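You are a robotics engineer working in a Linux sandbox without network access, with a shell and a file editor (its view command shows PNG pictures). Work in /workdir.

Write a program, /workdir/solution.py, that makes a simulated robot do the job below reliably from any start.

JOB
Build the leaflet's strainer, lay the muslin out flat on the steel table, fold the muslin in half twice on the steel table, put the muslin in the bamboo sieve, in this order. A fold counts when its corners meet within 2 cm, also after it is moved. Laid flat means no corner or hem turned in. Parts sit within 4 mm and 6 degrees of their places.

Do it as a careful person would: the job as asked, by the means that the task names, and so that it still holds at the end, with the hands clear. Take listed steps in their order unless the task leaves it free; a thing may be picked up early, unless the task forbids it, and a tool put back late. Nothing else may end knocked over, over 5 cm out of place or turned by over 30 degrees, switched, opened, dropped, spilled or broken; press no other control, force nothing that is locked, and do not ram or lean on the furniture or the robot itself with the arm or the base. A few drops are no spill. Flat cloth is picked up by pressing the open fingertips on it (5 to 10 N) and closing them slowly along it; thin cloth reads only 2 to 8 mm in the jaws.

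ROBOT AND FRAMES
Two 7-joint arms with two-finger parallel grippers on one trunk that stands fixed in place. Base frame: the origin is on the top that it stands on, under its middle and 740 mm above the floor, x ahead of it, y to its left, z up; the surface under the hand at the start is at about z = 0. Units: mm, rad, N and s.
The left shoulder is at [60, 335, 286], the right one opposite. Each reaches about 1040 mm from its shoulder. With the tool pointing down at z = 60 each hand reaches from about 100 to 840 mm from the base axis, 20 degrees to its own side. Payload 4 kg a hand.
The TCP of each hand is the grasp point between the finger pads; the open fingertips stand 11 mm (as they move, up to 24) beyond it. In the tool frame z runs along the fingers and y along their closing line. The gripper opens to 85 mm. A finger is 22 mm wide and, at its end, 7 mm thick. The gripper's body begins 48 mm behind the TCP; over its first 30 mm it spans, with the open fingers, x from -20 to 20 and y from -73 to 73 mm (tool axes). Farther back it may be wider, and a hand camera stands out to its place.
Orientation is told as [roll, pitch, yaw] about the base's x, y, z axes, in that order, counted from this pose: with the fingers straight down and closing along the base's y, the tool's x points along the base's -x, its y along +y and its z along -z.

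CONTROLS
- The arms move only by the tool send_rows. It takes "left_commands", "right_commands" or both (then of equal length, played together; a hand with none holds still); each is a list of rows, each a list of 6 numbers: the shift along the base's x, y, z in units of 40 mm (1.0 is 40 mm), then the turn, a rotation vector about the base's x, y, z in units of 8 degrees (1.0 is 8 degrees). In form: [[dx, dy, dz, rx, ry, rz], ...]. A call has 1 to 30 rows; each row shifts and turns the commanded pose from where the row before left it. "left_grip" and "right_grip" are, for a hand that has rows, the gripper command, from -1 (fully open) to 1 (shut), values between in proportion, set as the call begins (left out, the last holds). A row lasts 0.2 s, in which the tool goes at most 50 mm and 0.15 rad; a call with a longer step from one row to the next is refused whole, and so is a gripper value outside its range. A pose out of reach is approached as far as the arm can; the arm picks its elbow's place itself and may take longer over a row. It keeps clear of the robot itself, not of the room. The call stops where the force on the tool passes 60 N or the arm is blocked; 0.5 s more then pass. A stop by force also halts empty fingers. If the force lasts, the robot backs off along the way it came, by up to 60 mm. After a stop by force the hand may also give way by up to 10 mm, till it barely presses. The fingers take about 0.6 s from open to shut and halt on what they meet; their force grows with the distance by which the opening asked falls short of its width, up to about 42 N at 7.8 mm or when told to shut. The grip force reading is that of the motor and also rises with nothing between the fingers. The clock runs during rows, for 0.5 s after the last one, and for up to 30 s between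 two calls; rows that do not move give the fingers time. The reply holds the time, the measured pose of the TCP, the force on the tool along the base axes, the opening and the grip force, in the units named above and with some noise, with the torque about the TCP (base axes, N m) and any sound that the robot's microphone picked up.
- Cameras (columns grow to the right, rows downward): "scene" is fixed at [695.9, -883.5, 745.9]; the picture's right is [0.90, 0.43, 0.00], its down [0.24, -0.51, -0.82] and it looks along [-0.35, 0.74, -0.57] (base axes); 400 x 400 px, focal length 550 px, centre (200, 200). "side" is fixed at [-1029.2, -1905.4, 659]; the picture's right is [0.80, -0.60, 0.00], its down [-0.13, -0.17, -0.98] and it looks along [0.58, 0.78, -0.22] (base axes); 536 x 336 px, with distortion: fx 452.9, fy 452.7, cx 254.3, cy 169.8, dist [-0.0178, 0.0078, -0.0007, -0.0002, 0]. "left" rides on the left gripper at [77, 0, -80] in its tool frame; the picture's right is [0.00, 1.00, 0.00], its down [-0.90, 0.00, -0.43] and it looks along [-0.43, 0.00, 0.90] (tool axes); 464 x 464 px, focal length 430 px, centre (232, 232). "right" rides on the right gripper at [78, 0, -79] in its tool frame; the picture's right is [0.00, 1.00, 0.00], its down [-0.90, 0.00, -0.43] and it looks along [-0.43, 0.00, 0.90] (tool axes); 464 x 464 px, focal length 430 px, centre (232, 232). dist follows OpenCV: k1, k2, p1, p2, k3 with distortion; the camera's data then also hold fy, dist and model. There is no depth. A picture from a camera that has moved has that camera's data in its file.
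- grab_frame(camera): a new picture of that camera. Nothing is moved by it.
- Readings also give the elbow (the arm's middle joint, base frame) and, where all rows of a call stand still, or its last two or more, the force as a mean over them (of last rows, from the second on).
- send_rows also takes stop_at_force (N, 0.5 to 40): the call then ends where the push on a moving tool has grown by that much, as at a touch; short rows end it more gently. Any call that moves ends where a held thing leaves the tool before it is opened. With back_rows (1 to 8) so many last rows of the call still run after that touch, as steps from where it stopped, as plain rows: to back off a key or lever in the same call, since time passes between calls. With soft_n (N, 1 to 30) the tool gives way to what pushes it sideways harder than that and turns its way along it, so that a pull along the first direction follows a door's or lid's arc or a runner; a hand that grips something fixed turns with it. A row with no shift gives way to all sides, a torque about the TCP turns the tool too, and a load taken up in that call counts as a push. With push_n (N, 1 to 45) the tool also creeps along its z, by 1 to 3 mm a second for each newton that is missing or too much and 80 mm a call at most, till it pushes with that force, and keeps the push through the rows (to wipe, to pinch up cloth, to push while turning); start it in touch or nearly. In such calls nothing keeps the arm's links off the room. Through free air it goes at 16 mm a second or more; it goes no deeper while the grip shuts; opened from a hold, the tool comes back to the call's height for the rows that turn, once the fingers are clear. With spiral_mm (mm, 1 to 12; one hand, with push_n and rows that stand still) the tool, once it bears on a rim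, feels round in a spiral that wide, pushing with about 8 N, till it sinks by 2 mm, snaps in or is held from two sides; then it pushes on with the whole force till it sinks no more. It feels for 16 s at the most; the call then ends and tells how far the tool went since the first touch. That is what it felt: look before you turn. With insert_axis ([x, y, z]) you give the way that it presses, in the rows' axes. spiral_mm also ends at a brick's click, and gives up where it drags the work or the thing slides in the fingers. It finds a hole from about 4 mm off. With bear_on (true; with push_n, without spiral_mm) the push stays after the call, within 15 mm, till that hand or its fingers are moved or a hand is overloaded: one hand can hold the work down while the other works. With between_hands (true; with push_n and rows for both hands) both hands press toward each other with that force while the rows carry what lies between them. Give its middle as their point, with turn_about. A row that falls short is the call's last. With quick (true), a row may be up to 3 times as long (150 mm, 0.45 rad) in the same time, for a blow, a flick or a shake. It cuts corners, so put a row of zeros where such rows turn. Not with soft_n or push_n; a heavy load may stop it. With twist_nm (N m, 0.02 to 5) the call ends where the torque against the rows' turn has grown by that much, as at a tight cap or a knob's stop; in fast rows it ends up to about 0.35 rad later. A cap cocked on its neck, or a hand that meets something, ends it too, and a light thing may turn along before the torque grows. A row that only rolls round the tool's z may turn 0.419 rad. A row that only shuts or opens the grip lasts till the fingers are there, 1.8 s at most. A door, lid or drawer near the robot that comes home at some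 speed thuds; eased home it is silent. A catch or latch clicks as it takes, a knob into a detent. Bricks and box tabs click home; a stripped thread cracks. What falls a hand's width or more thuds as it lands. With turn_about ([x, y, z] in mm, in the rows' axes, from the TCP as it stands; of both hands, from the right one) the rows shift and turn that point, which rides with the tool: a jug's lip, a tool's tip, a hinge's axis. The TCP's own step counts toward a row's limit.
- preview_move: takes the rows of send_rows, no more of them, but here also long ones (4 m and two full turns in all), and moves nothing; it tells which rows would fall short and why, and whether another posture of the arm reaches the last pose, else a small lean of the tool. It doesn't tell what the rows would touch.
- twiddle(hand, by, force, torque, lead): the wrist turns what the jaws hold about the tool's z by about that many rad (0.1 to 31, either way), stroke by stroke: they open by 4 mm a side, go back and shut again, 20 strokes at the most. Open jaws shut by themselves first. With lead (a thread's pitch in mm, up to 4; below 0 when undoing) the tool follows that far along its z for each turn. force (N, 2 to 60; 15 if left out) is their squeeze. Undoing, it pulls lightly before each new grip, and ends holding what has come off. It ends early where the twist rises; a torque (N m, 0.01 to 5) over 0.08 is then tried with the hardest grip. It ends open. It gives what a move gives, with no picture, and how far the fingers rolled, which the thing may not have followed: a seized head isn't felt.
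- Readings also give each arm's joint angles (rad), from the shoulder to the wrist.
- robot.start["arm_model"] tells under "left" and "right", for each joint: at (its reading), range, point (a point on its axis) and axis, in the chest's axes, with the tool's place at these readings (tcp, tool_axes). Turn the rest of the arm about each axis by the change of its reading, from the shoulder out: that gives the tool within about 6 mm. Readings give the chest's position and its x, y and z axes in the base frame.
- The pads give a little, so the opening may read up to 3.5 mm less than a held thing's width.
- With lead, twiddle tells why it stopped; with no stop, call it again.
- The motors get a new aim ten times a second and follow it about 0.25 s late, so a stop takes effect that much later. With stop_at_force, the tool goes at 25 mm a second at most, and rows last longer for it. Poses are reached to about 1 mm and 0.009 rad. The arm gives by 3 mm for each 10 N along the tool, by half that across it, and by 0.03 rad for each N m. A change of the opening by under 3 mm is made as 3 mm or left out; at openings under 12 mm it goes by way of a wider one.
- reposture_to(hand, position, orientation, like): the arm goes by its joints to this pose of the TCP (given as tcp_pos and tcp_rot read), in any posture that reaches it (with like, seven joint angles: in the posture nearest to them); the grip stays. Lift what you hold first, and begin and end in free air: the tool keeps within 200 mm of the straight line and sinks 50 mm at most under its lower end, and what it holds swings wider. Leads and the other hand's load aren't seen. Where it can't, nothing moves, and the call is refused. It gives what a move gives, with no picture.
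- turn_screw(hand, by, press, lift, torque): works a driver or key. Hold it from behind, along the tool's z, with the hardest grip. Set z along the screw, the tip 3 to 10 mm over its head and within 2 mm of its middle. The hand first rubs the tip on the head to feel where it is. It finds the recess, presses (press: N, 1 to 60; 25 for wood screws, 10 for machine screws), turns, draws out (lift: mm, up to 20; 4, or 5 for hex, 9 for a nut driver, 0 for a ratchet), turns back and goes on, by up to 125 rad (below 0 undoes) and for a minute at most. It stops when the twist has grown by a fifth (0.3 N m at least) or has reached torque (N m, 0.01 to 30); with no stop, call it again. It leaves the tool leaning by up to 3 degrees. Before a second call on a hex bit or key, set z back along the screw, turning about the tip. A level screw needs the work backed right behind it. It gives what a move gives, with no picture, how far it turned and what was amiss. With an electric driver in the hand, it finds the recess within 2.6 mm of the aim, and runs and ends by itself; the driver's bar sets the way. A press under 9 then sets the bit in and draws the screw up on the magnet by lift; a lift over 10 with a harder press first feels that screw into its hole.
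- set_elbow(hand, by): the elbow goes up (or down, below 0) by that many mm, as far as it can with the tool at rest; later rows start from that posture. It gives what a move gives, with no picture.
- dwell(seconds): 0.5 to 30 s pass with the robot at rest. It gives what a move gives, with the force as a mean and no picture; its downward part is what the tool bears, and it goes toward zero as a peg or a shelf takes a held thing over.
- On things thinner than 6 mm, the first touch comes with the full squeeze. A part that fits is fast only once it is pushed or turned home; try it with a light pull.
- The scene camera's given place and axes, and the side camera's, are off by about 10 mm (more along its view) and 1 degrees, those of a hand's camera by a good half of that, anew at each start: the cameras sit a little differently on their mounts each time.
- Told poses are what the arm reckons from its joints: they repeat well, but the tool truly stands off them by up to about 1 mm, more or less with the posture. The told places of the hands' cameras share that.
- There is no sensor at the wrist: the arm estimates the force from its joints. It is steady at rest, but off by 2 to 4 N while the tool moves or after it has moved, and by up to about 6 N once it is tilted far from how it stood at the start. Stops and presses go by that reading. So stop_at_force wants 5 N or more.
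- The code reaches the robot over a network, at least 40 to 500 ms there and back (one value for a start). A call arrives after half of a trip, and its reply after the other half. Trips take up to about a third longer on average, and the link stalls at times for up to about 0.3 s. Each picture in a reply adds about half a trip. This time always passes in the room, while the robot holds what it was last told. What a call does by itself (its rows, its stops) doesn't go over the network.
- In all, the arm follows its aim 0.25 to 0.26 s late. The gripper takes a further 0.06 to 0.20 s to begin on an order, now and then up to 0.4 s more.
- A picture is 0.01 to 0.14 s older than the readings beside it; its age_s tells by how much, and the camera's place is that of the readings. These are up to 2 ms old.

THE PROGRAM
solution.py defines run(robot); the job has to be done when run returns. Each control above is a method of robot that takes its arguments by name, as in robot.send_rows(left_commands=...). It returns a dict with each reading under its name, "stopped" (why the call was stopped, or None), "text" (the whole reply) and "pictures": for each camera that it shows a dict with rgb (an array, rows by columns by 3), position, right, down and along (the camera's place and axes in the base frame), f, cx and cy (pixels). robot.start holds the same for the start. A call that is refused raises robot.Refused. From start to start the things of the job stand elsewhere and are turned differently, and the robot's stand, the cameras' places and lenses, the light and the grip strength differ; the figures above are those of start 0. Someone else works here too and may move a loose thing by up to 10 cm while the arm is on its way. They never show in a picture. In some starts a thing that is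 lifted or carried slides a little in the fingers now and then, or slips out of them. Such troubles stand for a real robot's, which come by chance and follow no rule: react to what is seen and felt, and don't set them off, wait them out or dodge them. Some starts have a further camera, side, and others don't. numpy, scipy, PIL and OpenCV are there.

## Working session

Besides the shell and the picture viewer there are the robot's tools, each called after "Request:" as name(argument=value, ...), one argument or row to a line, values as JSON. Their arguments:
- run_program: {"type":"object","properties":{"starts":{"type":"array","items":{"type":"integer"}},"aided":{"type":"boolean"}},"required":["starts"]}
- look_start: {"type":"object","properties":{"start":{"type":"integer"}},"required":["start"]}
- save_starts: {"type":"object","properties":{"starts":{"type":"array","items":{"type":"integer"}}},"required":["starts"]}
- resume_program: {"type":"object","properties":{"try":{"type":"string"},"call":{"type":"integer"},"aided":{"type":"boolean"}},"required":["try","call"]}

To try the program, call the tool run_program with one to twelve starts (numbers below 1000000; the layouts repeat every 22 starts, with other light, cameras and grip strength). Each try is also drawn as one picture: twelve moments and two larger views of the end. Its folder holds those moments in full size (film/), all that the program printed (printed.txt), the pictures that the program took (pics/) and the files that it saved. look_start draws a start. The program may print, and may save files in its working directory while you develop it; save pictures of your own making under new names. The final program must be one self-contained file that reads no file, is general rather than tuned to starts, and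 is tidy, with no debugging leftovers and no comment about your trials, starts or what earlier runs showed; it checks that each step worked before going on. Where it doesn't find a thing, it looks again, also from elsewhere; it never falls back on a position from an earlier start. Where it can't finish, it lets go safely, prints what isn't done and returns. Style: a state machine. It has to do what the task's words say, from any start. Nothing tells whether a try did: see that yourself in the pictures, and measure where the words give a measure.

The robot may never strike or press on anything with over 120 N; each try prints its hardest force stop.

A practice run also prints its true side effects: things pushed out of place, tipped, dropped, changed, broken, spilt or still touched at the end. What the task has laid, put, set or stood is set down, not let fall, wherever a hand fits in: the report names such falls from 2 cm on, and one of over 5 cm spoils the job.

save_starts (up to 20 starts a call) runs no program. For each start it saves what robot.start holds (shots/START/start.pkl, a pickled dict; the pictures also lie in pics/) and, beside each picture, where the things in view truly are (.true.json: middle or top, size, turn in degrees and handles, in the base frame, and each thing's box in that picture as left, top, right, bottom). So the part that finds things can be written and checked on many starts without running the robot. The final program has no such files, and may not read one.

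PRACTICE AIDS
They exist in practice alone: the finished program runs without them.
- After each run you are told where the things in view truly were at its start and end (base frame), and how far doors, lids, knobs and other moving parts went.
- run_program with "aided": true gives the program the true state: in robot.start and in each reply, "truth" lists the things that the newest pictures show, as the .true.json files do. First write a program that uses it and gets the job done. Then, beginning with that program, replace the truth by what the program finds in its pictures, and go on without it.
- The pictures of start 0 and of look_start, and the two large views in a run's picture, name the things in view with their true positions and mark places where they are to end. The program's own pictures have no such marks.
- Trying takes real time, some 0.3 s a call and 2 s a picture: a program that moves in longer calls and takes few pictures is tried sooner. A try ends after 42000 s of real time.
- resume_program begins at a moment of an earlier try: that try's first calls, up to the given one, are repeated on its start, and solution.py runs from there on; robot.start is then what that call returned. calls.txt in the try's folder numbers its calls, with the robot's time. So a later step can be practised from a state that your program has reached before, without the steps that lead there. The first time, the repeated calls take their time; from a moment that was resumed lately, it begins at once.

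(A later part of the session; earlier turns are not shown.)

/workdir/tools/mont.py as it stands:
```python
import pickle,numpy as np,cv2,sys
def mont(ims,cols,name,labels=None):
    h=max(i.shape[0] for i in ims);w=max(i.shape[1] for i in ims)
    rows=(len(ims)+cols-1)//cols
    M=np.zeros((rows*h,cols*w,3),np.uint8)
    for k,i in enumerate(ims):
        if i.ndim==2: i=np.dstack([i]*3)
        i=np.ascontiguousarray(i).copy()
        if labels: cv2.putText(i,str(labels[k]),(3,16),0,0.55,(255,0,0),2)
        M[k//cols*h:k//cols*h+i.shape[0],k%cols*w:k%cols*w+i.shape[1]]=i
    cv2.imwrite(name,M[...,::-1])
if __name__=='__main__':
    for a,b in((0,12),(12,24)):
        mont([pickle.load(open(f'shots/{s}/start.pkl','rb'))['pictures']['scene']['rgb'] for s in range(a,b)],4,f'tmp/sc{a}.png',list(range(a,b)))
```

View /workdir/tmp/sc0.png

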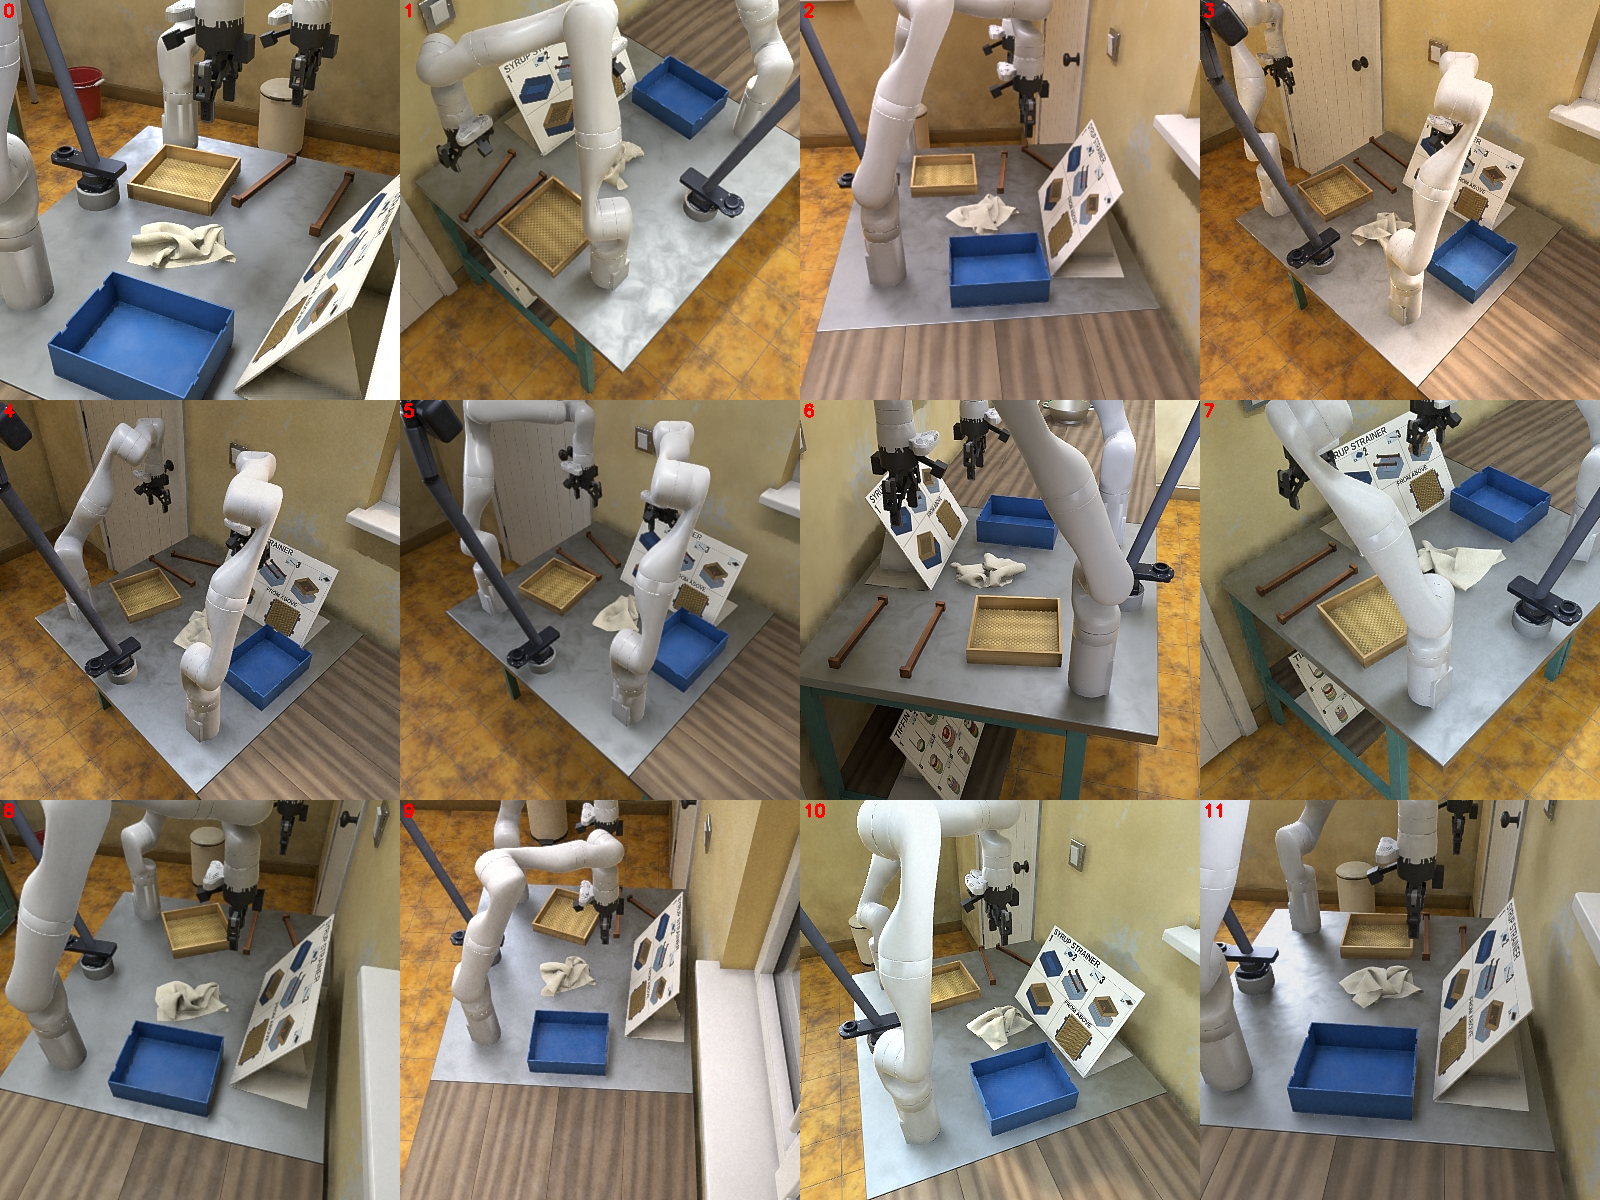

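View /workdir/tmp/sc12.png

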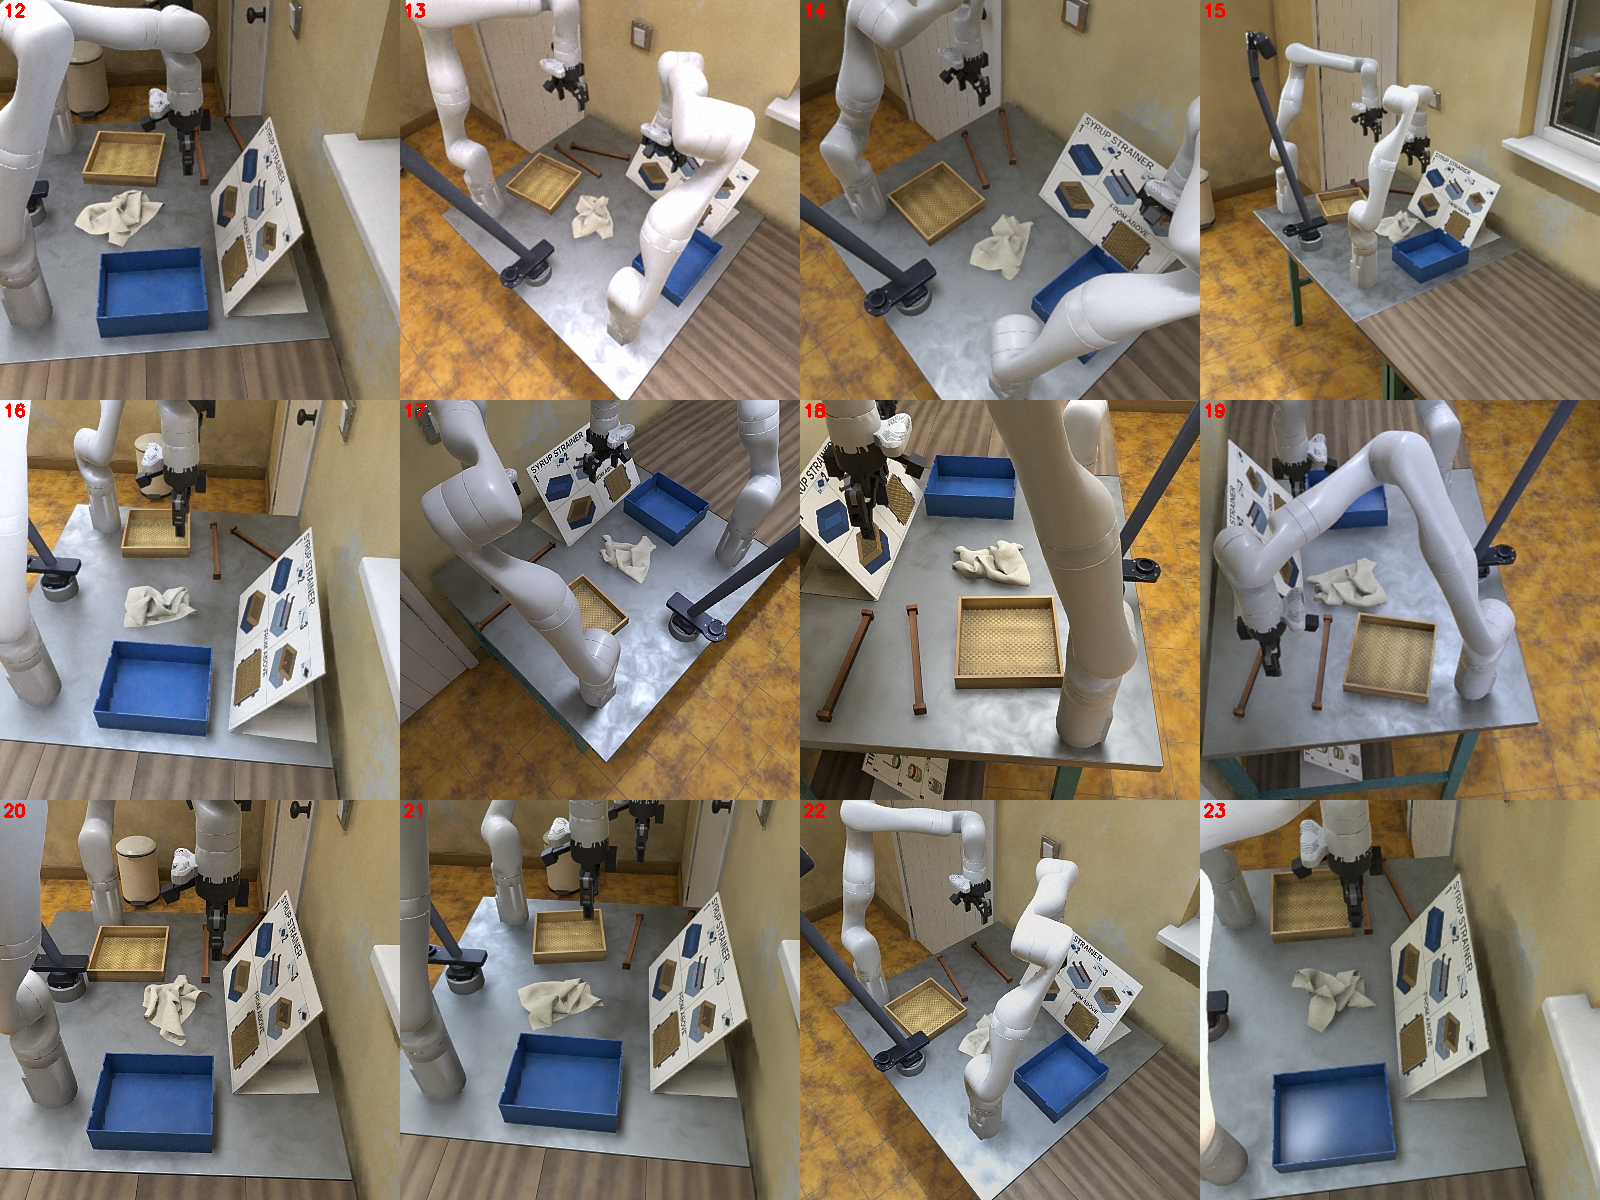

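```bash
cd /workdir; mkdir -p parts; cat > parts/base0.py <<'E'
import numpy as np, cv2, pickle, time
from scipy.spatial.transform import Rotation as Rot
HANDS=('left','right')
def rpy(r=0,p=0,y=0): return Rot.from_euler('xyz',np.radians([r,p,y]))
class Arms:
    def __init__(s,robot):
        s.r=robot; s.last=robot.start; s.n=0
    def pos(s,h): return np.array(s.last[h+'_tcp_pos'],float)
    def rot(s,h): return Rot.from_euler('xyz',s.last[h+'_tcp_rot'])
    def force(s,h): return np.array(s.last[h+'_contact_force'],float)
    def width(s,h): return s.last[h+'_gripper_width']
    def send(s,**k):
        s.last=s.r.send_rows(**k); return s.last
    def move(s,goals,step=40,turn=0.13,grip=None,hold=0,**k):
        d={h:(np.array(p,float)-s.pos(h),((R if R is not None else s.rot(h))*s.rot(h).inv()).as_rotvec()) for h,(p,R) in goals.items()}
        n=max(1,int(np.ceil(max(max(np.linalg.norm(a)/step,np.linalg.norm(b)/turn) for a,b in d.values()))))
        left=n
        while left>0:
            m=min(left,30-hold); left-=m
            a={h+'_commands':[list(map(float,np.r_[v[0]/n/40,np.degrees(v[1])/n/8]))]*m+([[0.]*6]*hold if left==0 else []) for h,v in d.items()}
            for h,g in (grip or {}).items(): a[h+'_grip']=g
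            r=s.send(**a,**k)
            if r['stopped']: print('stopped',r['stopped']); break
        return r
    def snap(s,cam,name):
        r=s.r.grab_frame(camera=cam)
        pickle.dump(r,open(f'{name}.pkl','wb'))
        return r
E
cat parts/base0.py > solution.py; cat >> solution.py <<'E'
def run(robot):
    A=Arms(robot)
    print(robot.start['truth'])
    t0=time.time()
    r=A.move({'left':((400,260,330),rpy(0,20,0)),'right':((380,-170,330),rpy(0,-25,0))})
    print(r['text'],list(r['pictures']),list(r), time.time()-t0)
    r=A.snap('right','leaf'); print(r['text'],list(r), time.time()-t0)
    A.snap('left','l0')
    r=A.move({'left':((500,200,150),rpy(0,0,0)),'right':((450,-170,260),rpy(0,-25,0))})
    A.snap('right','leaf2');A.snap('left','l1')
    r=A.move({'left':((500,100,60),rpy(0,-20,0)),'right':((360,-370,280),rpy(0,20,0))})
    A.snap('right','pan0');A.snap('left','l2')
    r=A.move({'left':((250,150,200),rpy(0,10,0)),'right':((440,-370,150),rpy(0,-15,0))})
    print(r['text'])
    A.snap('right','pan1');A.snap('left','l3')
    r=A.move({'left':((350,300,300),rpy(0,10,0)),'right':((270,-80,300),rpy(0,20,0))})
    print(r['text'])
    A.snap('right','cl0'); print(time.time()-t0)
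E
```

```text
(no output)
```

Request:
run_program(
  starts=[0],
  aided=true,
)

```text
start 0: the program ran to its end; ended at 17 s after 14 calls; force stops 0; side effects: none; picture: runs/003_start0/film.png
truly, at the start (base frame, mm): sieve batten middle [520.0, 203.0, 13.0], turned -94.0 degrees; sieve batten middle [342.0, 234.0, 13.0], turned -103.0 degrees; bamboo sieve middle [162.0, 147.0, 21.0], turned 3.0 degrees; muslin middle [270.0, -79.0, 14.0], its own corners [[385.0, -82.0, 1.0], [323.0, -18.0, 2.0], [193.0, -106.0, 1.0], [182.0, -171.0, 1.0]], 24% lying open; steel table top [320.0, -54.0, 0.0], turned 90.0 degrees; bamboo sieve top [162.0, 147.0, 4.0], turned -177.0 degrees; light switch rocker middle [734.0, 150.0, 453.0], turned to 7.0 degrees (shut -7.0, open 7.0); strainer leaflet middle [612.0, -175.0, 133.0], turned -95.0 degrees; blue syrup pan middle [340.0, -370.0, 38.0], turned 0.0 degrees
truly, at the end (base frame, mm): sieve batten middle [520.0, 203.0, 13.0], turned -94.0 degrees; sieve batten middle [342.0, 234.0, 13.0], turned -103.0 degrees; bamboo sieve middle [162.0, 147.0, 21.0], turned 3.0 degrees; muslin middle [270.0, -79.0, 14.0], its own corners [[385.0, -82.0, 1.0], [323.0, -18.0, 2.0], [193.0, -106.0, 1.0], [182.0, -171.0, 1.0]], 24% lying open; steel table top [320.0, -54.0, 0.0], turned 90.0 degrees; bamboo sieve top [162.0, 147.0, 4.0], turned -177.0 degrees; blue syrup pan middle [340.0, -370.0, 38.0], turned 0.0 degrees; strainer leaflet middle [612.0, -175.0, 133.0], turned -95.0 degrees; light switch rocker middle [734.0, 150.0, 453.0], turned to 7.0 degrees (shut -7.0, open 7.0)
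truly, parts that move: light switch rocker turns from -7 (shut) to 7 (open) degrees: 7 at the start, 7 to 7 on the way, 7 at the end
703.0]
left joints allow a turn about the tool's z of: [1.047, -6.283]
right joints allow a turn about the tool's z of: [6.283, -0.698]
chest position: [0.0, 0.1, 285.8]
chest axes: [[1.0, 0.0, 0.0], [0.0, 1.0, 0.0], [0.0, 0.0, 1.0]] [] ['stopped', 'text', 't', 'left_tcp_pos', 'left_tcp_rot', 'left_contact_force', 'left_torque', 'left_gripper_width', 'left_gripper_force', 'left_joint angles', 'left_elbow', 'right_tcp_pos', 'right_tcp_rot', 'right_contact_force', 'right_torque', 'right_gripper_width', 'right_gripper_force', 'right_joint angles', 'right_elbow', "left joints allow a turn about the tool's z of", "right joints allow a turn about the tool's z of", 'chest position', 'chest axes', 'truth', 'pictures'] 1.0652334690093994
taken ['stopped', 'text', 'taken', 'truth', 'pictures'] 1.608776569366455
t: 12.2
left_tcp_pos: [248.6, 150.7, 200.0]
left_tcp_rot: [-0.001, 0.164, -0.002]
left_contact_force: [1.1, 1.1, 0.3]
left_torque: [0.02, 0.2, 0.07]
left_gripper_width: 85.2
left_gripper_force: 0.1
left_joint angles: [0.005, 0.192, -0.726, 2.103, 0.021, 1.018, 2.4]
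left_elbow: [136.1, 337.0, 700.0]
right_tcp_pos: [440.0, -370.4, 149.8]
right_tcp_rot: [-0.005, -0.26, 0.002]
right_contact_force: [-0.9, -1.1, 1.7]
right_torque: [0.28, -0.04, 0.15]
right_gripper_width: 85.2
right_gripper_force: 0.0
right_joint angles: [-0.702, 0.337, -0.707, 2.19, 0.473, 0.471, 2.793]
right_elbow: [159.0, -423.0, 684.3]
left joints allow a turn about the tool's z of: [2.269, -5.585]
right joints allow a turn about the tool's z of: [6.283, -1.047]
chest position: [0.0, 0.1, 285.8]
chest axes: [[1.0, 0.0, 0.0], [0.0, 1.0, 0.0], [0.0, 0.0, 1.0]]
t: 16.1
left_tcp_pos: [350.8, 300.3, 299.9]
left_tcp_rot: [0.0, 0.185, -0.001]
left_contact_force: [-0.1, 1.2, 0.2]
left_torque: [-0.14, -0.08, 0.08]
left_gripper_width: 85.2
left_gripper_force: 0.0
left_joint angles: [-0.375, 0.154, -0.529, 1.758, 0.051, 1.435, 2.976]
left_elbow: [115.0, 358.1, 701.9]
right_tcp_pos: [269.4, -80.6, 300.1]
right_tcp_rot: [-0.007, 0.347, -0.004]
right_contact_force: [0.0, -2.1, 0.0]
right_torque: [0.28, 0.04, -0.07]
right_gripper_width: 85.2
right_gripper_force: 0.0
right_joint angles: [-0.01, 0.403, -0.969, 1.627, 0.052, 1.491, 2.175]
right_elbow: [220.0, -340.0, 675.0]
left joints allow a turn about the tool's z of: [0.0, -6.109]
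right joints allow a turn about the tool's z of: [5.585, -1.92]
chest position: [0.0, 0.1, 285.8]
chest axes: [[1.0, 0.0, 0.0], [0.0, 1.0, 0.0], [0.0, 0.0, 1.0]]
13.084040403366089
```

```bash
cd /workdir; ls -R runs/003_start0 | head -80; cat runs/003_start0/calls.txt; head -c 3000 runs/003_start0/printed.txt; cat > tools/pk.py <<'E'
import sys,pickle,cv2
sys.path.insert(0,'tools')
from mont import mont
d=sys.argv[1]; names=sys.argv[4:]; sc=float(sys.argv[3])
ims=[]
for n in names:
    r=pickle.load(open(f'{d}/{n}.pkl','rb'))
    im=list(r['pictures'].values())[0]['rgb'][::-1,::-1]
    ims.append(cv2.resize(im,None,fx=sc,fy=sc,interpolation=cv2.INTER_CUBIC))
mont(ims,int(sys.argv[2]),'tmp/v.png',names)
E
python3 tools/pk.py runs/003_start0 2 1.7 leaf leaf2 pan0 pan1
```

```text
runs/003_start0:
calls.txt
cl0.pkl
film
film.png
l0.pkl
l1.pkl
l2.pkl
l3.pkl
leaf.pkl
leaf2.pkl
pan0.pkl
pan1.pkl
pics
printed.txt
solution.py

runs/003_start0/film:
00_0s.png
01_0s.png
02_5s.png
03_5s.png
04_5s.png
05_5s.png
06_12s.png
07_12s.png
08_12s.png
09_12s.png
10_17s.png
11_17s.png

runs/003_start0/pics:
000_left.json
000_left.png
000_right.json
000_right.png
000_scene.json
000_scene.png
000_side.json
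000_side.png
002_right.json
002_right.png
003_left.json
003_left.png
006_right.json
006_right.png
007_left.json
007_left.png
009_right.json
009_right.png
010_left.json
010_left.png
013_right.json
013_right.png
014_left.json
014_left.png
016_right.json
016_right.png
1 1.6 s send_rows
2 2.0 s grab_frame
3 2.5 s grab_frame
4 5.1 s send_rows
5 5.4 s grab_frame
6 6.0 s grab_frame
7 8.6 s send_rows
8 8.9 s grab_frame
9 9.5 s grab_frame
10 12.2 s send_rows
11 12.5 s grab_frame
12 13.1 s grab_frame
13 16.1 s send_rows
14 16.5 s grab_frame
[{'name': 'sieve batten', 'centre': [520.0, 203.0, 13.0], 'size': [267.0, 24.0, 26.0], 'yaw': -94.0, 'tilt': 0, 'foot_top_z': [0.0, 26.0]}, {'name': 'sieve batten', 'centre': [342.0, 234.0, 13.0], 'size': [267.0, 24.0, 26.0], 'yaw': -103.0, 'tilt': 0, 'foot_top_z': [0.0, 26.0]}, {'name': 'bamboo sieve', 'centre': [162.0, 147.0, 21.0], 'size': [216.0, 216.0, 42.0], 'yaw': 3.0, 'tilt': 0, 'foot_top_z': [0.0, 42.0]}, {'name': 'muslin', 'centre': [270.0, -79.0, 14.0], 'corners': [[156.0, -57.0, 5.0], [182.0, -171.0, 1.0], [385.0, -82.0, 1.0], [322.0, -3.0, 20.0]], 'top_z': 55.0, 'own_corners': [[385.0, -82.0, 1.0], [323.0, -18.0, 2.0], [193.0, -106.0, 1.0], [182.0, -171.0, 1.0]], 'lies_open': 0.24}, {'name': 'steel table', 'top': [320.0, -54.0, 0.0], 'size': [899.0, 810.0], 'yaw': 90.0}, {'name': 'bamboo sieve', 'top': [162.0, 147.0, 4.0], 'size': [198.0, 198.0], 'yaw': -177.0}, {'name': 'light switch rocker', 'centre': [734.0, 150.0, 453.0], 'handles': [[735.0, 150.0, 433.0]], 'moves': 'turns', 'axis': [0.0, -1.0, 0.0], 'pivot': [736.0, 150.0, 453.0], 'now': 7.0, 'shut_open': [-7.0, 7.0]}, {'name': 'strainer leaflet', 'centre': [612.0, -175.0, 133.0], 'size': [420.0, 193.0, 265.0], 'yaw': -95.0, 'tilt': 0, 'foot_top_z': [0.0, 265.0]}, {'name': 'blue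 syrup pan', 'centre': [340.0, -370.0, 38.0], 'size': [240.0, 190.0, 75.0], 'yaw': 0.0, 'tilt': 0, 'foot_top_z': [0.0, 75.0]}]
t: 1.6
left_tcp_pos: [400.5, 260.6, 330.0]
left_tcp_rot: [-0.005, 0.349, -0.002]
left_contact_force: [-0.3, 0.3, -1.9]
left_torque: [-0.12, 0.07, -0.01]
left_gripper_width: 85.2
left_gripper_force: 0.1
left_joint angles: [-0.279, 0.422, -0.658, 1.401, 0.124, 1.728, 2.765]
left_elbow: [221.0, 383.1, 671.0]
right_tcp_pos: [380.4, -170.2, 330.2]
right_tcp_rot: [-0.001, -0.434, 0.004]
right_contact_force: [0.7, -0.7, 1.3]
right_torque: [0.36, 0.23, 0.02]
right_gripper_width: 85.2
right_gripper_force: 0.2
right_joint angles: [0.229, -0.126, -0.4, 1.983, 0.253, 0.934, 2.395]
right_elbow: [7.9, -348.2, 703.0]
left joints allow a turn about the tool's z of: [1.047, -6.283]
right joints allow a turn about the tool's z of: [6.283, -0.698]
chest position: [0.0, 0.1, 285.8]
chest axes: [[1.0, 0.0, 0.0], [0.0, 1.0, 0.0], [0.0, 0.0, 1.0]] [] ['stopped', 'text', 't', 'left_tcp_pos', 'left_tcp_rot', 'left_contact_force', 'left_torque', 'left_gripper_width', 'left_gripper_force', 'left_joint angles', 'left_elbow', 'right_tcp_pos', 'right_tcp_rot', 'right_contact_force', 'right_torque', 'right_gripper_width', 'right_gripper_force', 'right_joint angles', 'right_elbow', "left joints allow a turn about the tool's z of", "right joints allow a turn about the tool's z of", 'chest position', 'chest axes', 'truth', 'pictures'] 1.0652334690093994
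taken ['stopped', 'text', 'taken', 'truth', 'pictures'] 1.608776569366455
t: 12.2
left_tcp_pos: [248.6, 150.7, 200.0]
left_tcp_rot: [-0.001, 0.164, -0.002]
left_contact_force: [1.1, 1.1, 0.3]
left_torque: [0.02, 0.2, 0.07]
left_gripper_width: 85.2
left_gripper_forc
```

View /workdir/tmp/v.png

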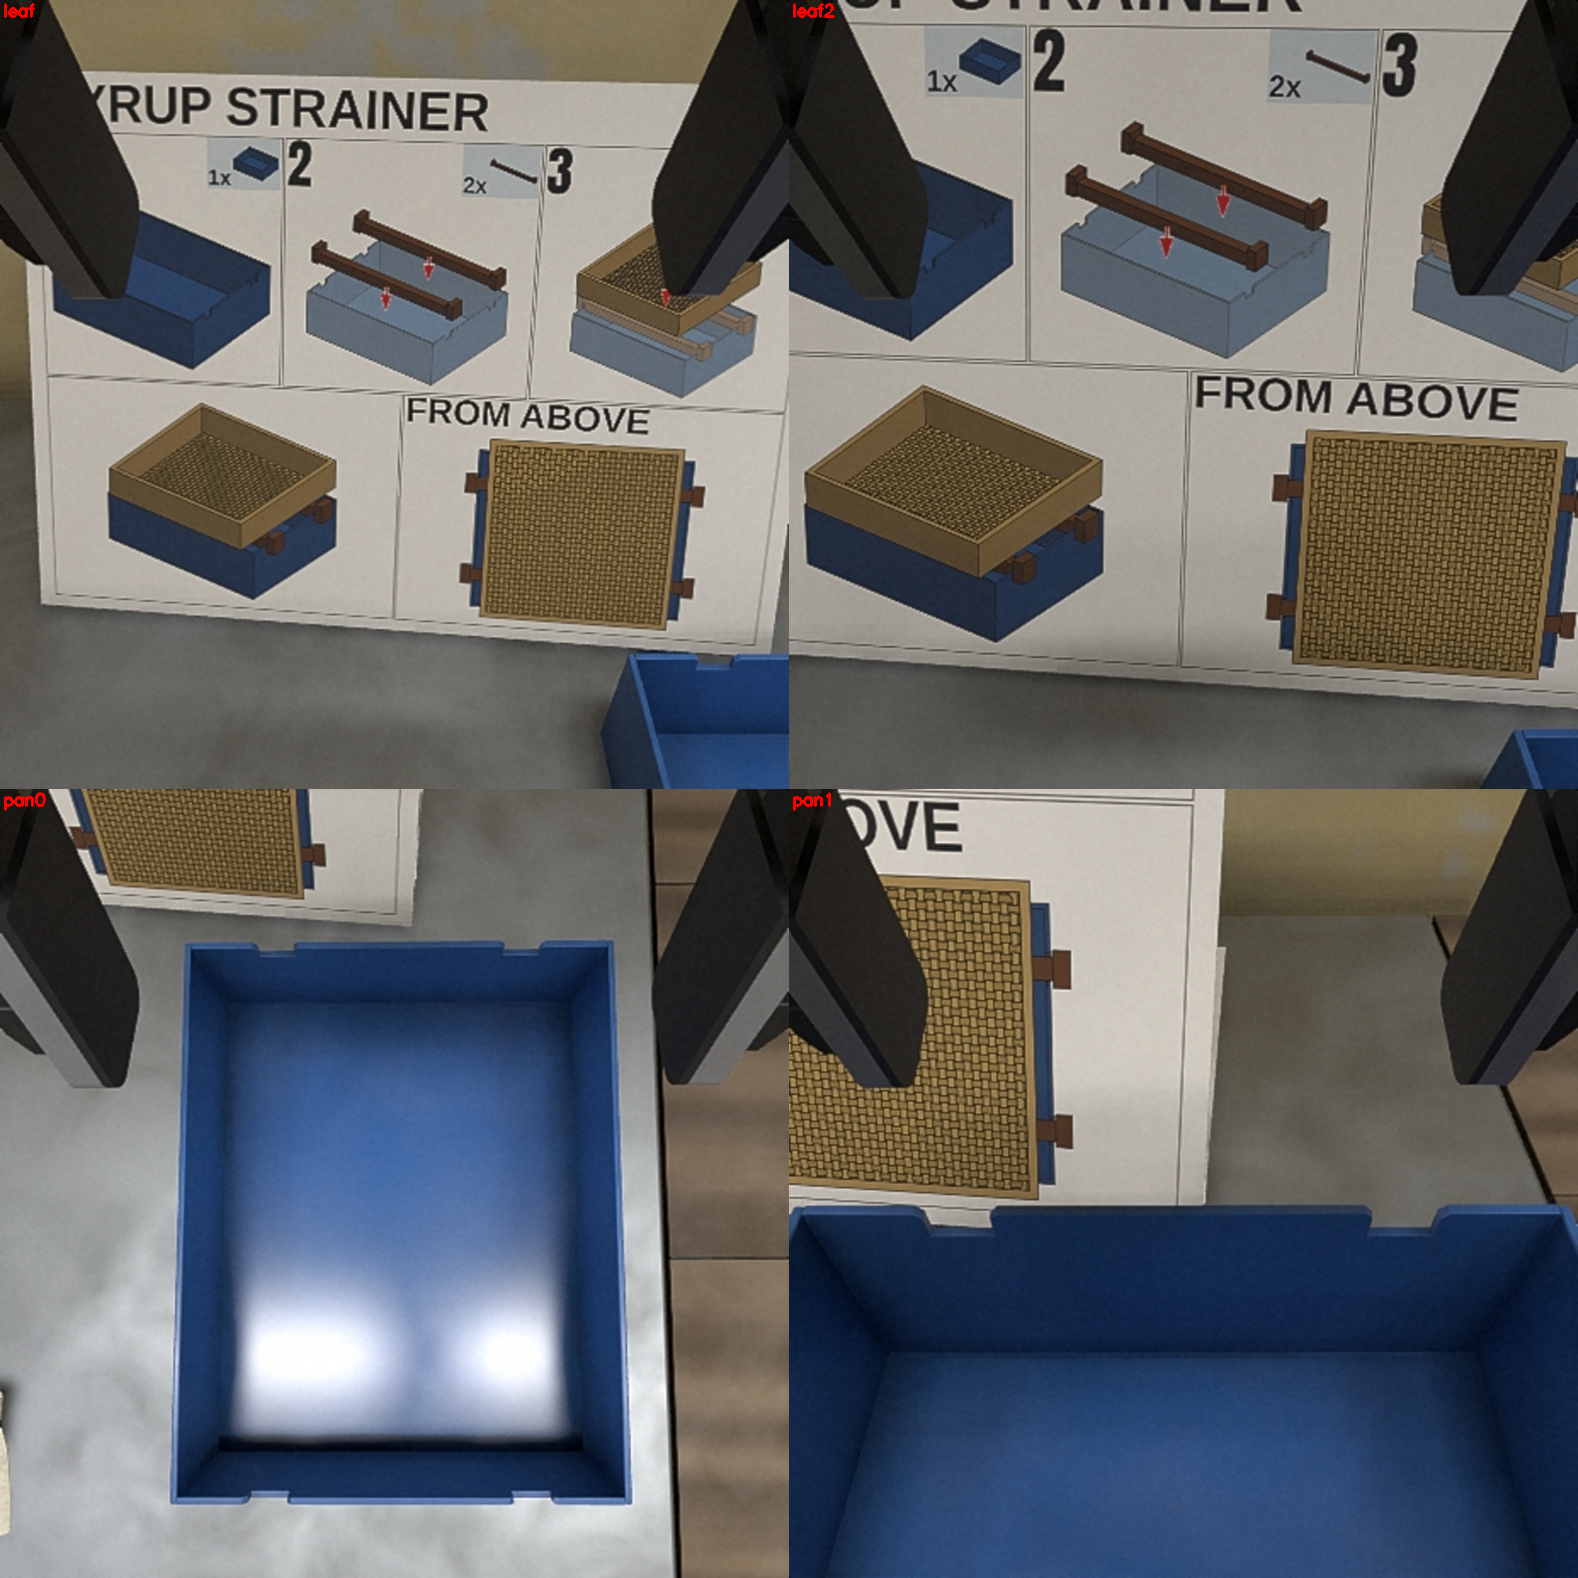

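```bash
cd /workdir; python3 tools/pk.py runs/003_start0 3 1.2 l0 l1 l2 l3 cl0
```

```text
(no output)
```

View /workdir/tmp/v.png

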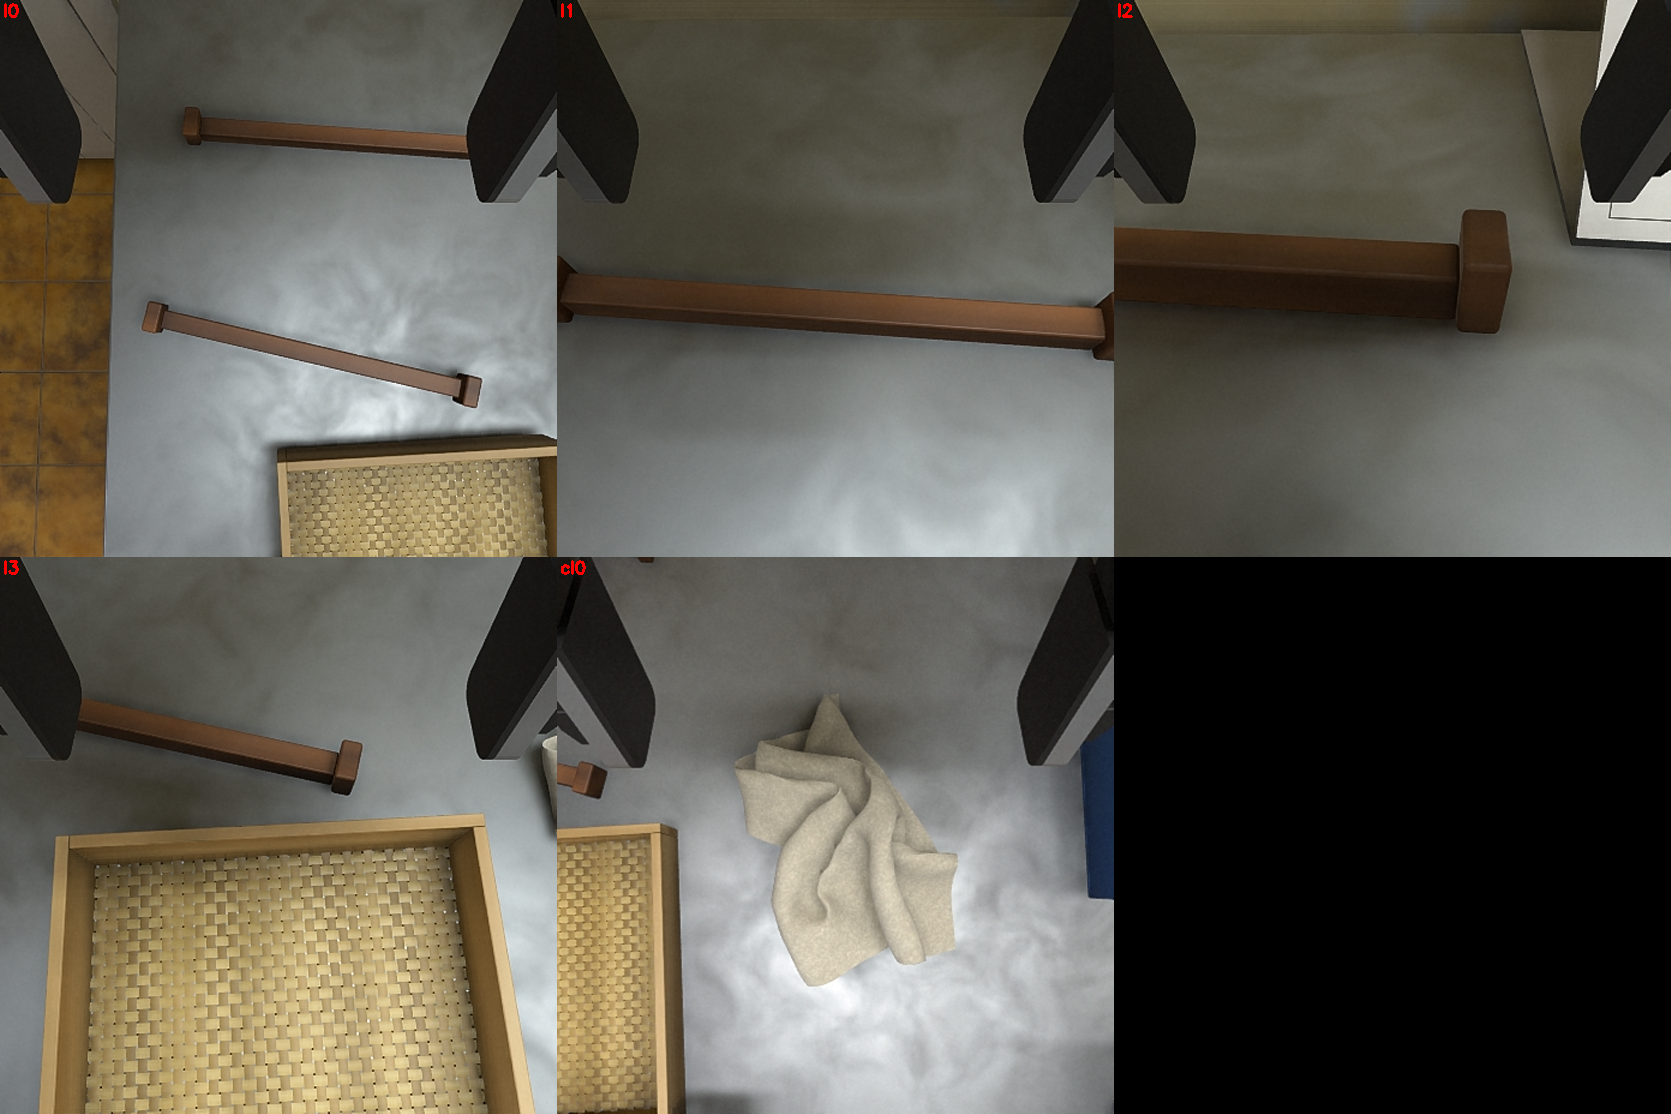

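```bash
cd /workdir; cat > parts/base0.py <<'E'
import numpy as np, cv2, pickle, time
from scipy.spatial.transform import Rotation as Rot
np.set_printoptions(precision=1,suppress=True,linewidth=200)
HANDS=('left','right')
def rot_of(q): return Rot.from_euler('xyz',np.radians([q[5],q[4],q[3]]))
def pose(p,yaw=0,pitch=0,roll=0): return np.array([p[0],p[1],p[2],yaw,pitch,roll],float)
def gcmd(w): return float(np.clip(1-2*w/85,-1,1))
class Arms:
    def __init__(s,robot):
        s.r=robot; s.last=robot.start; s.n=0; s.cmd={}; s.truth=robot.start.get('truth')
        if 'left_tcp_pos' not in s.last: s.last=robot.dwell(seconds=0.5)
        for h in HANDS:
            j=s.last[h+'_joint angles'][6]
            s.cmd[h]=pose((0,0,0),np.degrees(2.45-j)*(1 if h=='left' else -1)); s.cmd[h]=s.meas(h)
    def meas(s,h):
        r,p,y=np.degrees(s.last[h+'_tcp_rot']); y0=s.cmd[h][3]
        return pose(s.last[h+'_tcp_pos'],y0+(y-y0+180)%360-180,p,r)
    def pos(s,h): return np.array(s.last[h+'_tcp_pos'],float)
    def force(s,h): return np.array(s.last[h+'_contact_force'],float)
    def width(s,h): return s.last[h+'_gripper_width']
    def path(s,ways,grip=None,**k):
        n=len(next(iter(ways.values())))
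        for i in range(0,n,30):
            a={}
            for h,w in ways.items():
                rows=[];q0=s.cmd[h]
                for q in w[i:i+30]:
                    rows.append([float(v) for v in np.r_[(q[:3]-q0[:3])/40,np.degrees((rot_of(q)*rot_of(q0).inv()).as_rotvec())/8]]);q0=q
                a[h+'_commands']=rows; s.cmd[h]=np.array(q0,float)
            for h,g in (grip or {}).items(): a[h+'_grip']=gcmd(g)
            r=s.last=s.r.send_rows(**a,**k); s.n+=1
            extra=[l for l in r['text'].split('\n') if not l.startswith(('left_','right_','t:','chest','left joints','right joints'))]
            if extra: print('   !',s.n,extra)
            if r['stopped']:
                print('   stopped',r['stopped'])
                for h in ways: s.cmd[h]=s.meas(h)
                break
        return r
    def move(s,step=45,turn=8,grip=None,hold=0,n=1,left=None,right=None,**k):
        goals={h:np.array(q,float) for h,q in (('left',left),('right',right)) if q is not None}
        for h in grip or {}: goals.setdefault(h,s.cmd[h])
        n=max(n,int(np.ceil(max(max(np.linalg.norm((q-s.cmd[h])[:3])/step,np.linalg.norm((q-s.cmd[h])[3:])/turn) for h,q in goals.items()))))
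        return s.path({h:[s.cmd[h]+(q-s.cmd[h])*min(1,i/n) for i in range(1,n+1+hold)] for h,q in goals.items()},grip,**k)
    def go(s,h,q,**k): return s.move(**{h:q},**k)
    def by(s,h,d,**k): return s.go(h,s.cmd[h]+pose(d),**k)
    def show(s,tag,*hs):
        for h in hs or HANDS: print(tag,s.n,'t',s.last['t'],h,'at',s.meas(h),'err',s.meas(h)-s.cmd[h],'F',s.force(h),'w',s.width(h),s.last[h+'_gripper_force'],'j',s.last[h+'_joint angles'])
    def snap(s,cam,name):
        r=s.r.grab_frame(camera=cam); s.n+=1; s.truth=r.get('truth')
        r['arms']={k:v for k,v in s.last.items() if k!='pictures'}
        pickle.dump(r,open(f'{name}.pkl','wb'))
        return r
    def things(s,name,truth=None): return [t for t in truth or s.last['truth'] if t['name']==name and 'centre' in t]
E
cat parts/base0.py > solution.py; cat >> solution.py <<'E'
def run(robot):
    A=Arms(robot); t0=time.time()
    B=sorted(A.things('sieve batten'),key=lambda t:t['centre'][0]); S=A.things('bamboo sieve')[0]; P=A.things('blue syrup pan')[0]
    def seat(c,yaw,side):
        A.go('right',pose((c[0],c[1],130),yaw,25),grip={'right':45}); A.show('above','right')
        A.go('right',pose((c[0],c[1],25),yaw,25),hold=1); A.show('down','right')
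        A.move(grip={'right':0}); A.show('shut','right')
        A.by('right',(0,0,110)); A.snap('right',f'held{side}')
        g=np.array(P['centre'])+[0,55*side,0]
        A.go('right',pose((g[0],g[1],135),0,25)); A.show('over','right')
        A.move(right=pose((g[0],g[1],115),0,25),left=pose((g[0],g[1]+250,270),-90+360*0+90,0),hold=2); A.show('hover','right')
        A.snap('scene',f'hov{side}'); print(A.things('sieve batten',A.truth))
        A.by('right',(0,0,-30),step=2,stop_at_force=6); A.show('touch','right')
        A.move(grip={'right':45}); A.by('right',(0,0,60)); A.show('up','right');print(A.things('sieve batten'),A.things('blue syrup pan'))
    A.go('left',pose((350,480,300),90,0)); A.show('park')
    for i in range(3): A.by('right',(0,0,0)); A.show('zero','right')
    for i in range(4): A.by('right',(0.5,0,0)); A.show('half','right')
    for i in range(4): A.by('right',(-0.5,0,0)); A.show('half','right')
    c=B[0]['centre']; yaw=B[0]['yaw']%180-180
    seat(c,yaw,-1)
    d=B[1]['centre']; y2=B[1]['yaw']%180
    A.go('left',pose((400,250,270),y2,0))
    A.go('left',pose((d[0],d[1],130),y2,0),grip={'left':45}); A.go('left',pose((d[0],d[1],27),y2,0),hold=1);A.show('down','left')
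    A.move(grip={'left':0});A.show('shut','left'); A.by('left',(0,0,15)); A.snap('left','heldl')
    A.go('left',pose((c[0],c[1],42),yaw+180,0));A.by('left',(0,0,-15));A.move(grip={'left':45});A.by('left',(0,0,100))
    A.go('left',pose((350,480,300),90,0))
    seat(c,yaw,1)
    a=(S['yaw']+45)%90-45; n=np.array([np.sin(np.radians(a)),-np.cos(np.radians(a)),0]); g=np.array(S['centre'])+n*105
    A.go('left',pose((350,480,300),90,0))
    A.go('right',pose((g[0],g[1],150),a,0),grip={'right':35});A.go('right',pose((g[0],g[1],35),a,0),hold=1);A.show('down','right')
    A.move(grip={'right':0});A.show('shut','right'); A.by('right',(0,0,110),hold=3);A.show('lift','right');print(A.things('bamboo sieve'))
    A.go('right',pose((P['centre'][0],P['centre'][1]-105,145),0,0),hold=2);A.show('hover','right');print(A.things('bamboo sieve'))
    A.by('right',(0,0,-35),step=2,stop_at_force=6); A.show('touch','right')
    A.move(grip={'right':35}); A.by('right',(0,0,60));
    A.move(right=pose((340,-370,330),0,20),left=pose((300,150,330),0,20),grip={'right':85,'left':85}); A.snap('right','done')
    A.by('right',(0,0,0))
    print(A.last['truth'],time.time()-t0)
E
```

```text
(no output)
```

Request:
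run_program(
  starts=[0],
  aided=true,
)

```text
start 0: the program ran to its end; ended at 112 s after 57 calls; force stops 0; side effects: none; picture: runs/004_start0/film.png
truly, at the start (base frame, mm): sieve batten middle [520.0, 203.0, 13.0], turned -94.0 degrees; sieve batten middle [342.0, 234.0, 13.0], turned -103.0 degrees; bamboo sieve middle [162.0, 147.0, 21.0], turned 3.0 degrees; muslin middle [270.0, -79.0, 14.0], its own corners [[385.0, -82.0, 1.0], [323.0, -18.0, 2.0], [193.0, -106.0, 1.0], [182.0, -171.0, 1.0]], 24% lying open; steel table top [320.0, -54.0, 0.0], turned 90.0 degrees; bamboo sieve top [162.0, 147.0, 4.0], turned -177.0 degrees; light switch rocker middle [734.0, 150.0, 453.0], turned to 7.0 degrees (shut -7.0, open 7.0); strainer leaflet middle [612.0, -175.0, 133.0], turned -95.0 degrees; blue syrup pan middle [340.0, -370.0, 38.0], turned 0.0 degrees
truly, at the end (base frame, mm): sieve batten middle [338.0, 233.0, 13.0], turned -102.0 degrees; sieve batten middle [341.0, -424.0, 79.0], turned 0.0 degrees; bamboo sieve middle [342.0, -369.0, 101.0], turned 0.0 degrees; muslin middle [270.0, -79.0, 14.0], its own corners [[385.0, -82.0, 1.0], [323.0, -18.0, 2.0], [193.0, -106.0, 1.0], [182.0, -171.0, 1.0]], 24% lying open; steel table top [320.0, -54.0, 0.0], turned 90.0 degrees; bamboo sieve top [342.0, -370.0, 84.0], turned 180.0 degrees; blue syrup pan middle [340.0, -370.0, 38.0], turned 0.0 degrees; strainer leaflet middle [612.0, -175.0, 133.0], turned -95.0 degrees
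truly, parts that move: light switch rocker turns from -7 (shut) to 7 (open) degrees: 7 at the start, 7 to 7 on the way, 7 at the end
0.557, 2.039, 0.684, 0.578, 1.251]
shut 49 t 93.1 right at [166.6  42.7  36.2   2.9  -0.1   0.2] err [-0.9  0.6  1.2 -0.1 -0.1  0.2] F [ 0.3 -1.6  0.8] w 7.2 42.0 j [0.901, 0.712, -0.557, 2.039, 0.686, 0.578, 1.253]
lift 50 t 95.2 right at [167.   42.2 147.    2.9  -0.1  -0.2] err [-0.5  0.1  2.  -0.1 -0.1 -0.2] F [ 0.6 -2.4 -1.8] w 6.8 42.3 j [0.74, 0.52, -0.775, 1.923, 0.466, 0.888, 1.44]
[{'name': 'bamboo sieve', 'centre': [163.0, 147.0, 131.0], 'size': [216.0, 216.0, 42.0], 'yaw': 3.0, 'tilt': 0, 'foot_top_z': [109.0, 153.0]}]
hover 51 t 99.2 right at [ 340.  -474.7  146.8    0.     0.2    0.1] err [0.  0.3 1.8 0.  0.2 0.1] F [ 1.2  0.1 -2.2] w 6.8 42.1 j [-1.236, 0.443, -0.993, 2.135, 0.511, 0.826, 3.067]
[{'name': 'bamboo sieve', 'centre': [342.0, -370.0, 131.0], 'size': [216.0, 216.0, 42.0], 'yaw': 0.0, 'tilt': 0, 'foot_top_z': [109.0, 153.0]}]
   ! 52 ["stopped in row 17 (right hand): the force on the tool changed by as much as was asked; the commanded pose now lies on the row's line, as far along as the tool got"]
   stopped stopped in row 17 (right hand): the force on the tool changed by as much as was asked; the commanded pose now lies on the row's line, as far along as the tool got
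touch 52 t 103.5 right at [ 340.6 -475.2  119.5    0.    -0.1    0.1] err [0. 0. 0. 0. 0. 0.] F [ 0.3 -0.7 -0.6] w 6.8 41.6 j [-1.288, 0.611, -1.14, 2.175, 0.768, 0.845, 2.801]
[{'name': 'sieve batten', 'centre': [338.0, 233.0, 13.0], 'size': [267.0, 24.0, 26.0], 'yaw': -102.0, 'tilt': 0, 'foot_top_z': [0.0, 26.0]}, {'name': 'sieve batten', 'centre': [341.0, -424.0, 79.0], 'size': [267.0, 24.0, 26.0], 'yaw': 0.0, 'tilt': 0, 'foot_top_z': [66.0, 92.0]}, {'name': 'bamboo sieve', 'centre': [342.0, -369.0, 101.0], 'size': [216.0, 216.0, 42.0], 'yaw': 0.0, 'tilt': 3, 'foot_top_z': [74.0, 128.0]}, {'name': 'muslin', 'centre': [270.0, -79.0, 14.0], 'corners': [[156.0, -57.0, 5.0], [182.0, -171.0, 1.0], [385.0, -82.0, 1.0], [322.0, -3.0, 20.0]], 'top_z': 55.0, 'own_corners': [[385.0, -82.0, 1.0], [323.0, -18.0, 2.0], [193.0, -106.0, 1.0], [182.0, -171.0, 1.0]], 'lies_open': 0.24}, {'name': 'bamboo sieve', 'top': [342.0, -370.0, 84.0], 'size': [198.0, 198.0], 'yaw': 180.0}, {'name': 'blue syrup pan', 'centre': [340.0, -370.0, 38.0], 'size': [240.0, 190.0, 75.0], 'yaw': 0.0, 'tilt': 0, 'foot_top_z': [0.0, 75.0]}, {'name': 'strainer leaflet', 'centre': [612.0, -175.0, 133.0], 'size': [420.0, 193.0, 265.0], 'yaw': -95.0, 'tilt': 0, 'foot_top_z': [0.0, 265.0]}] 96.02200555801392
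```

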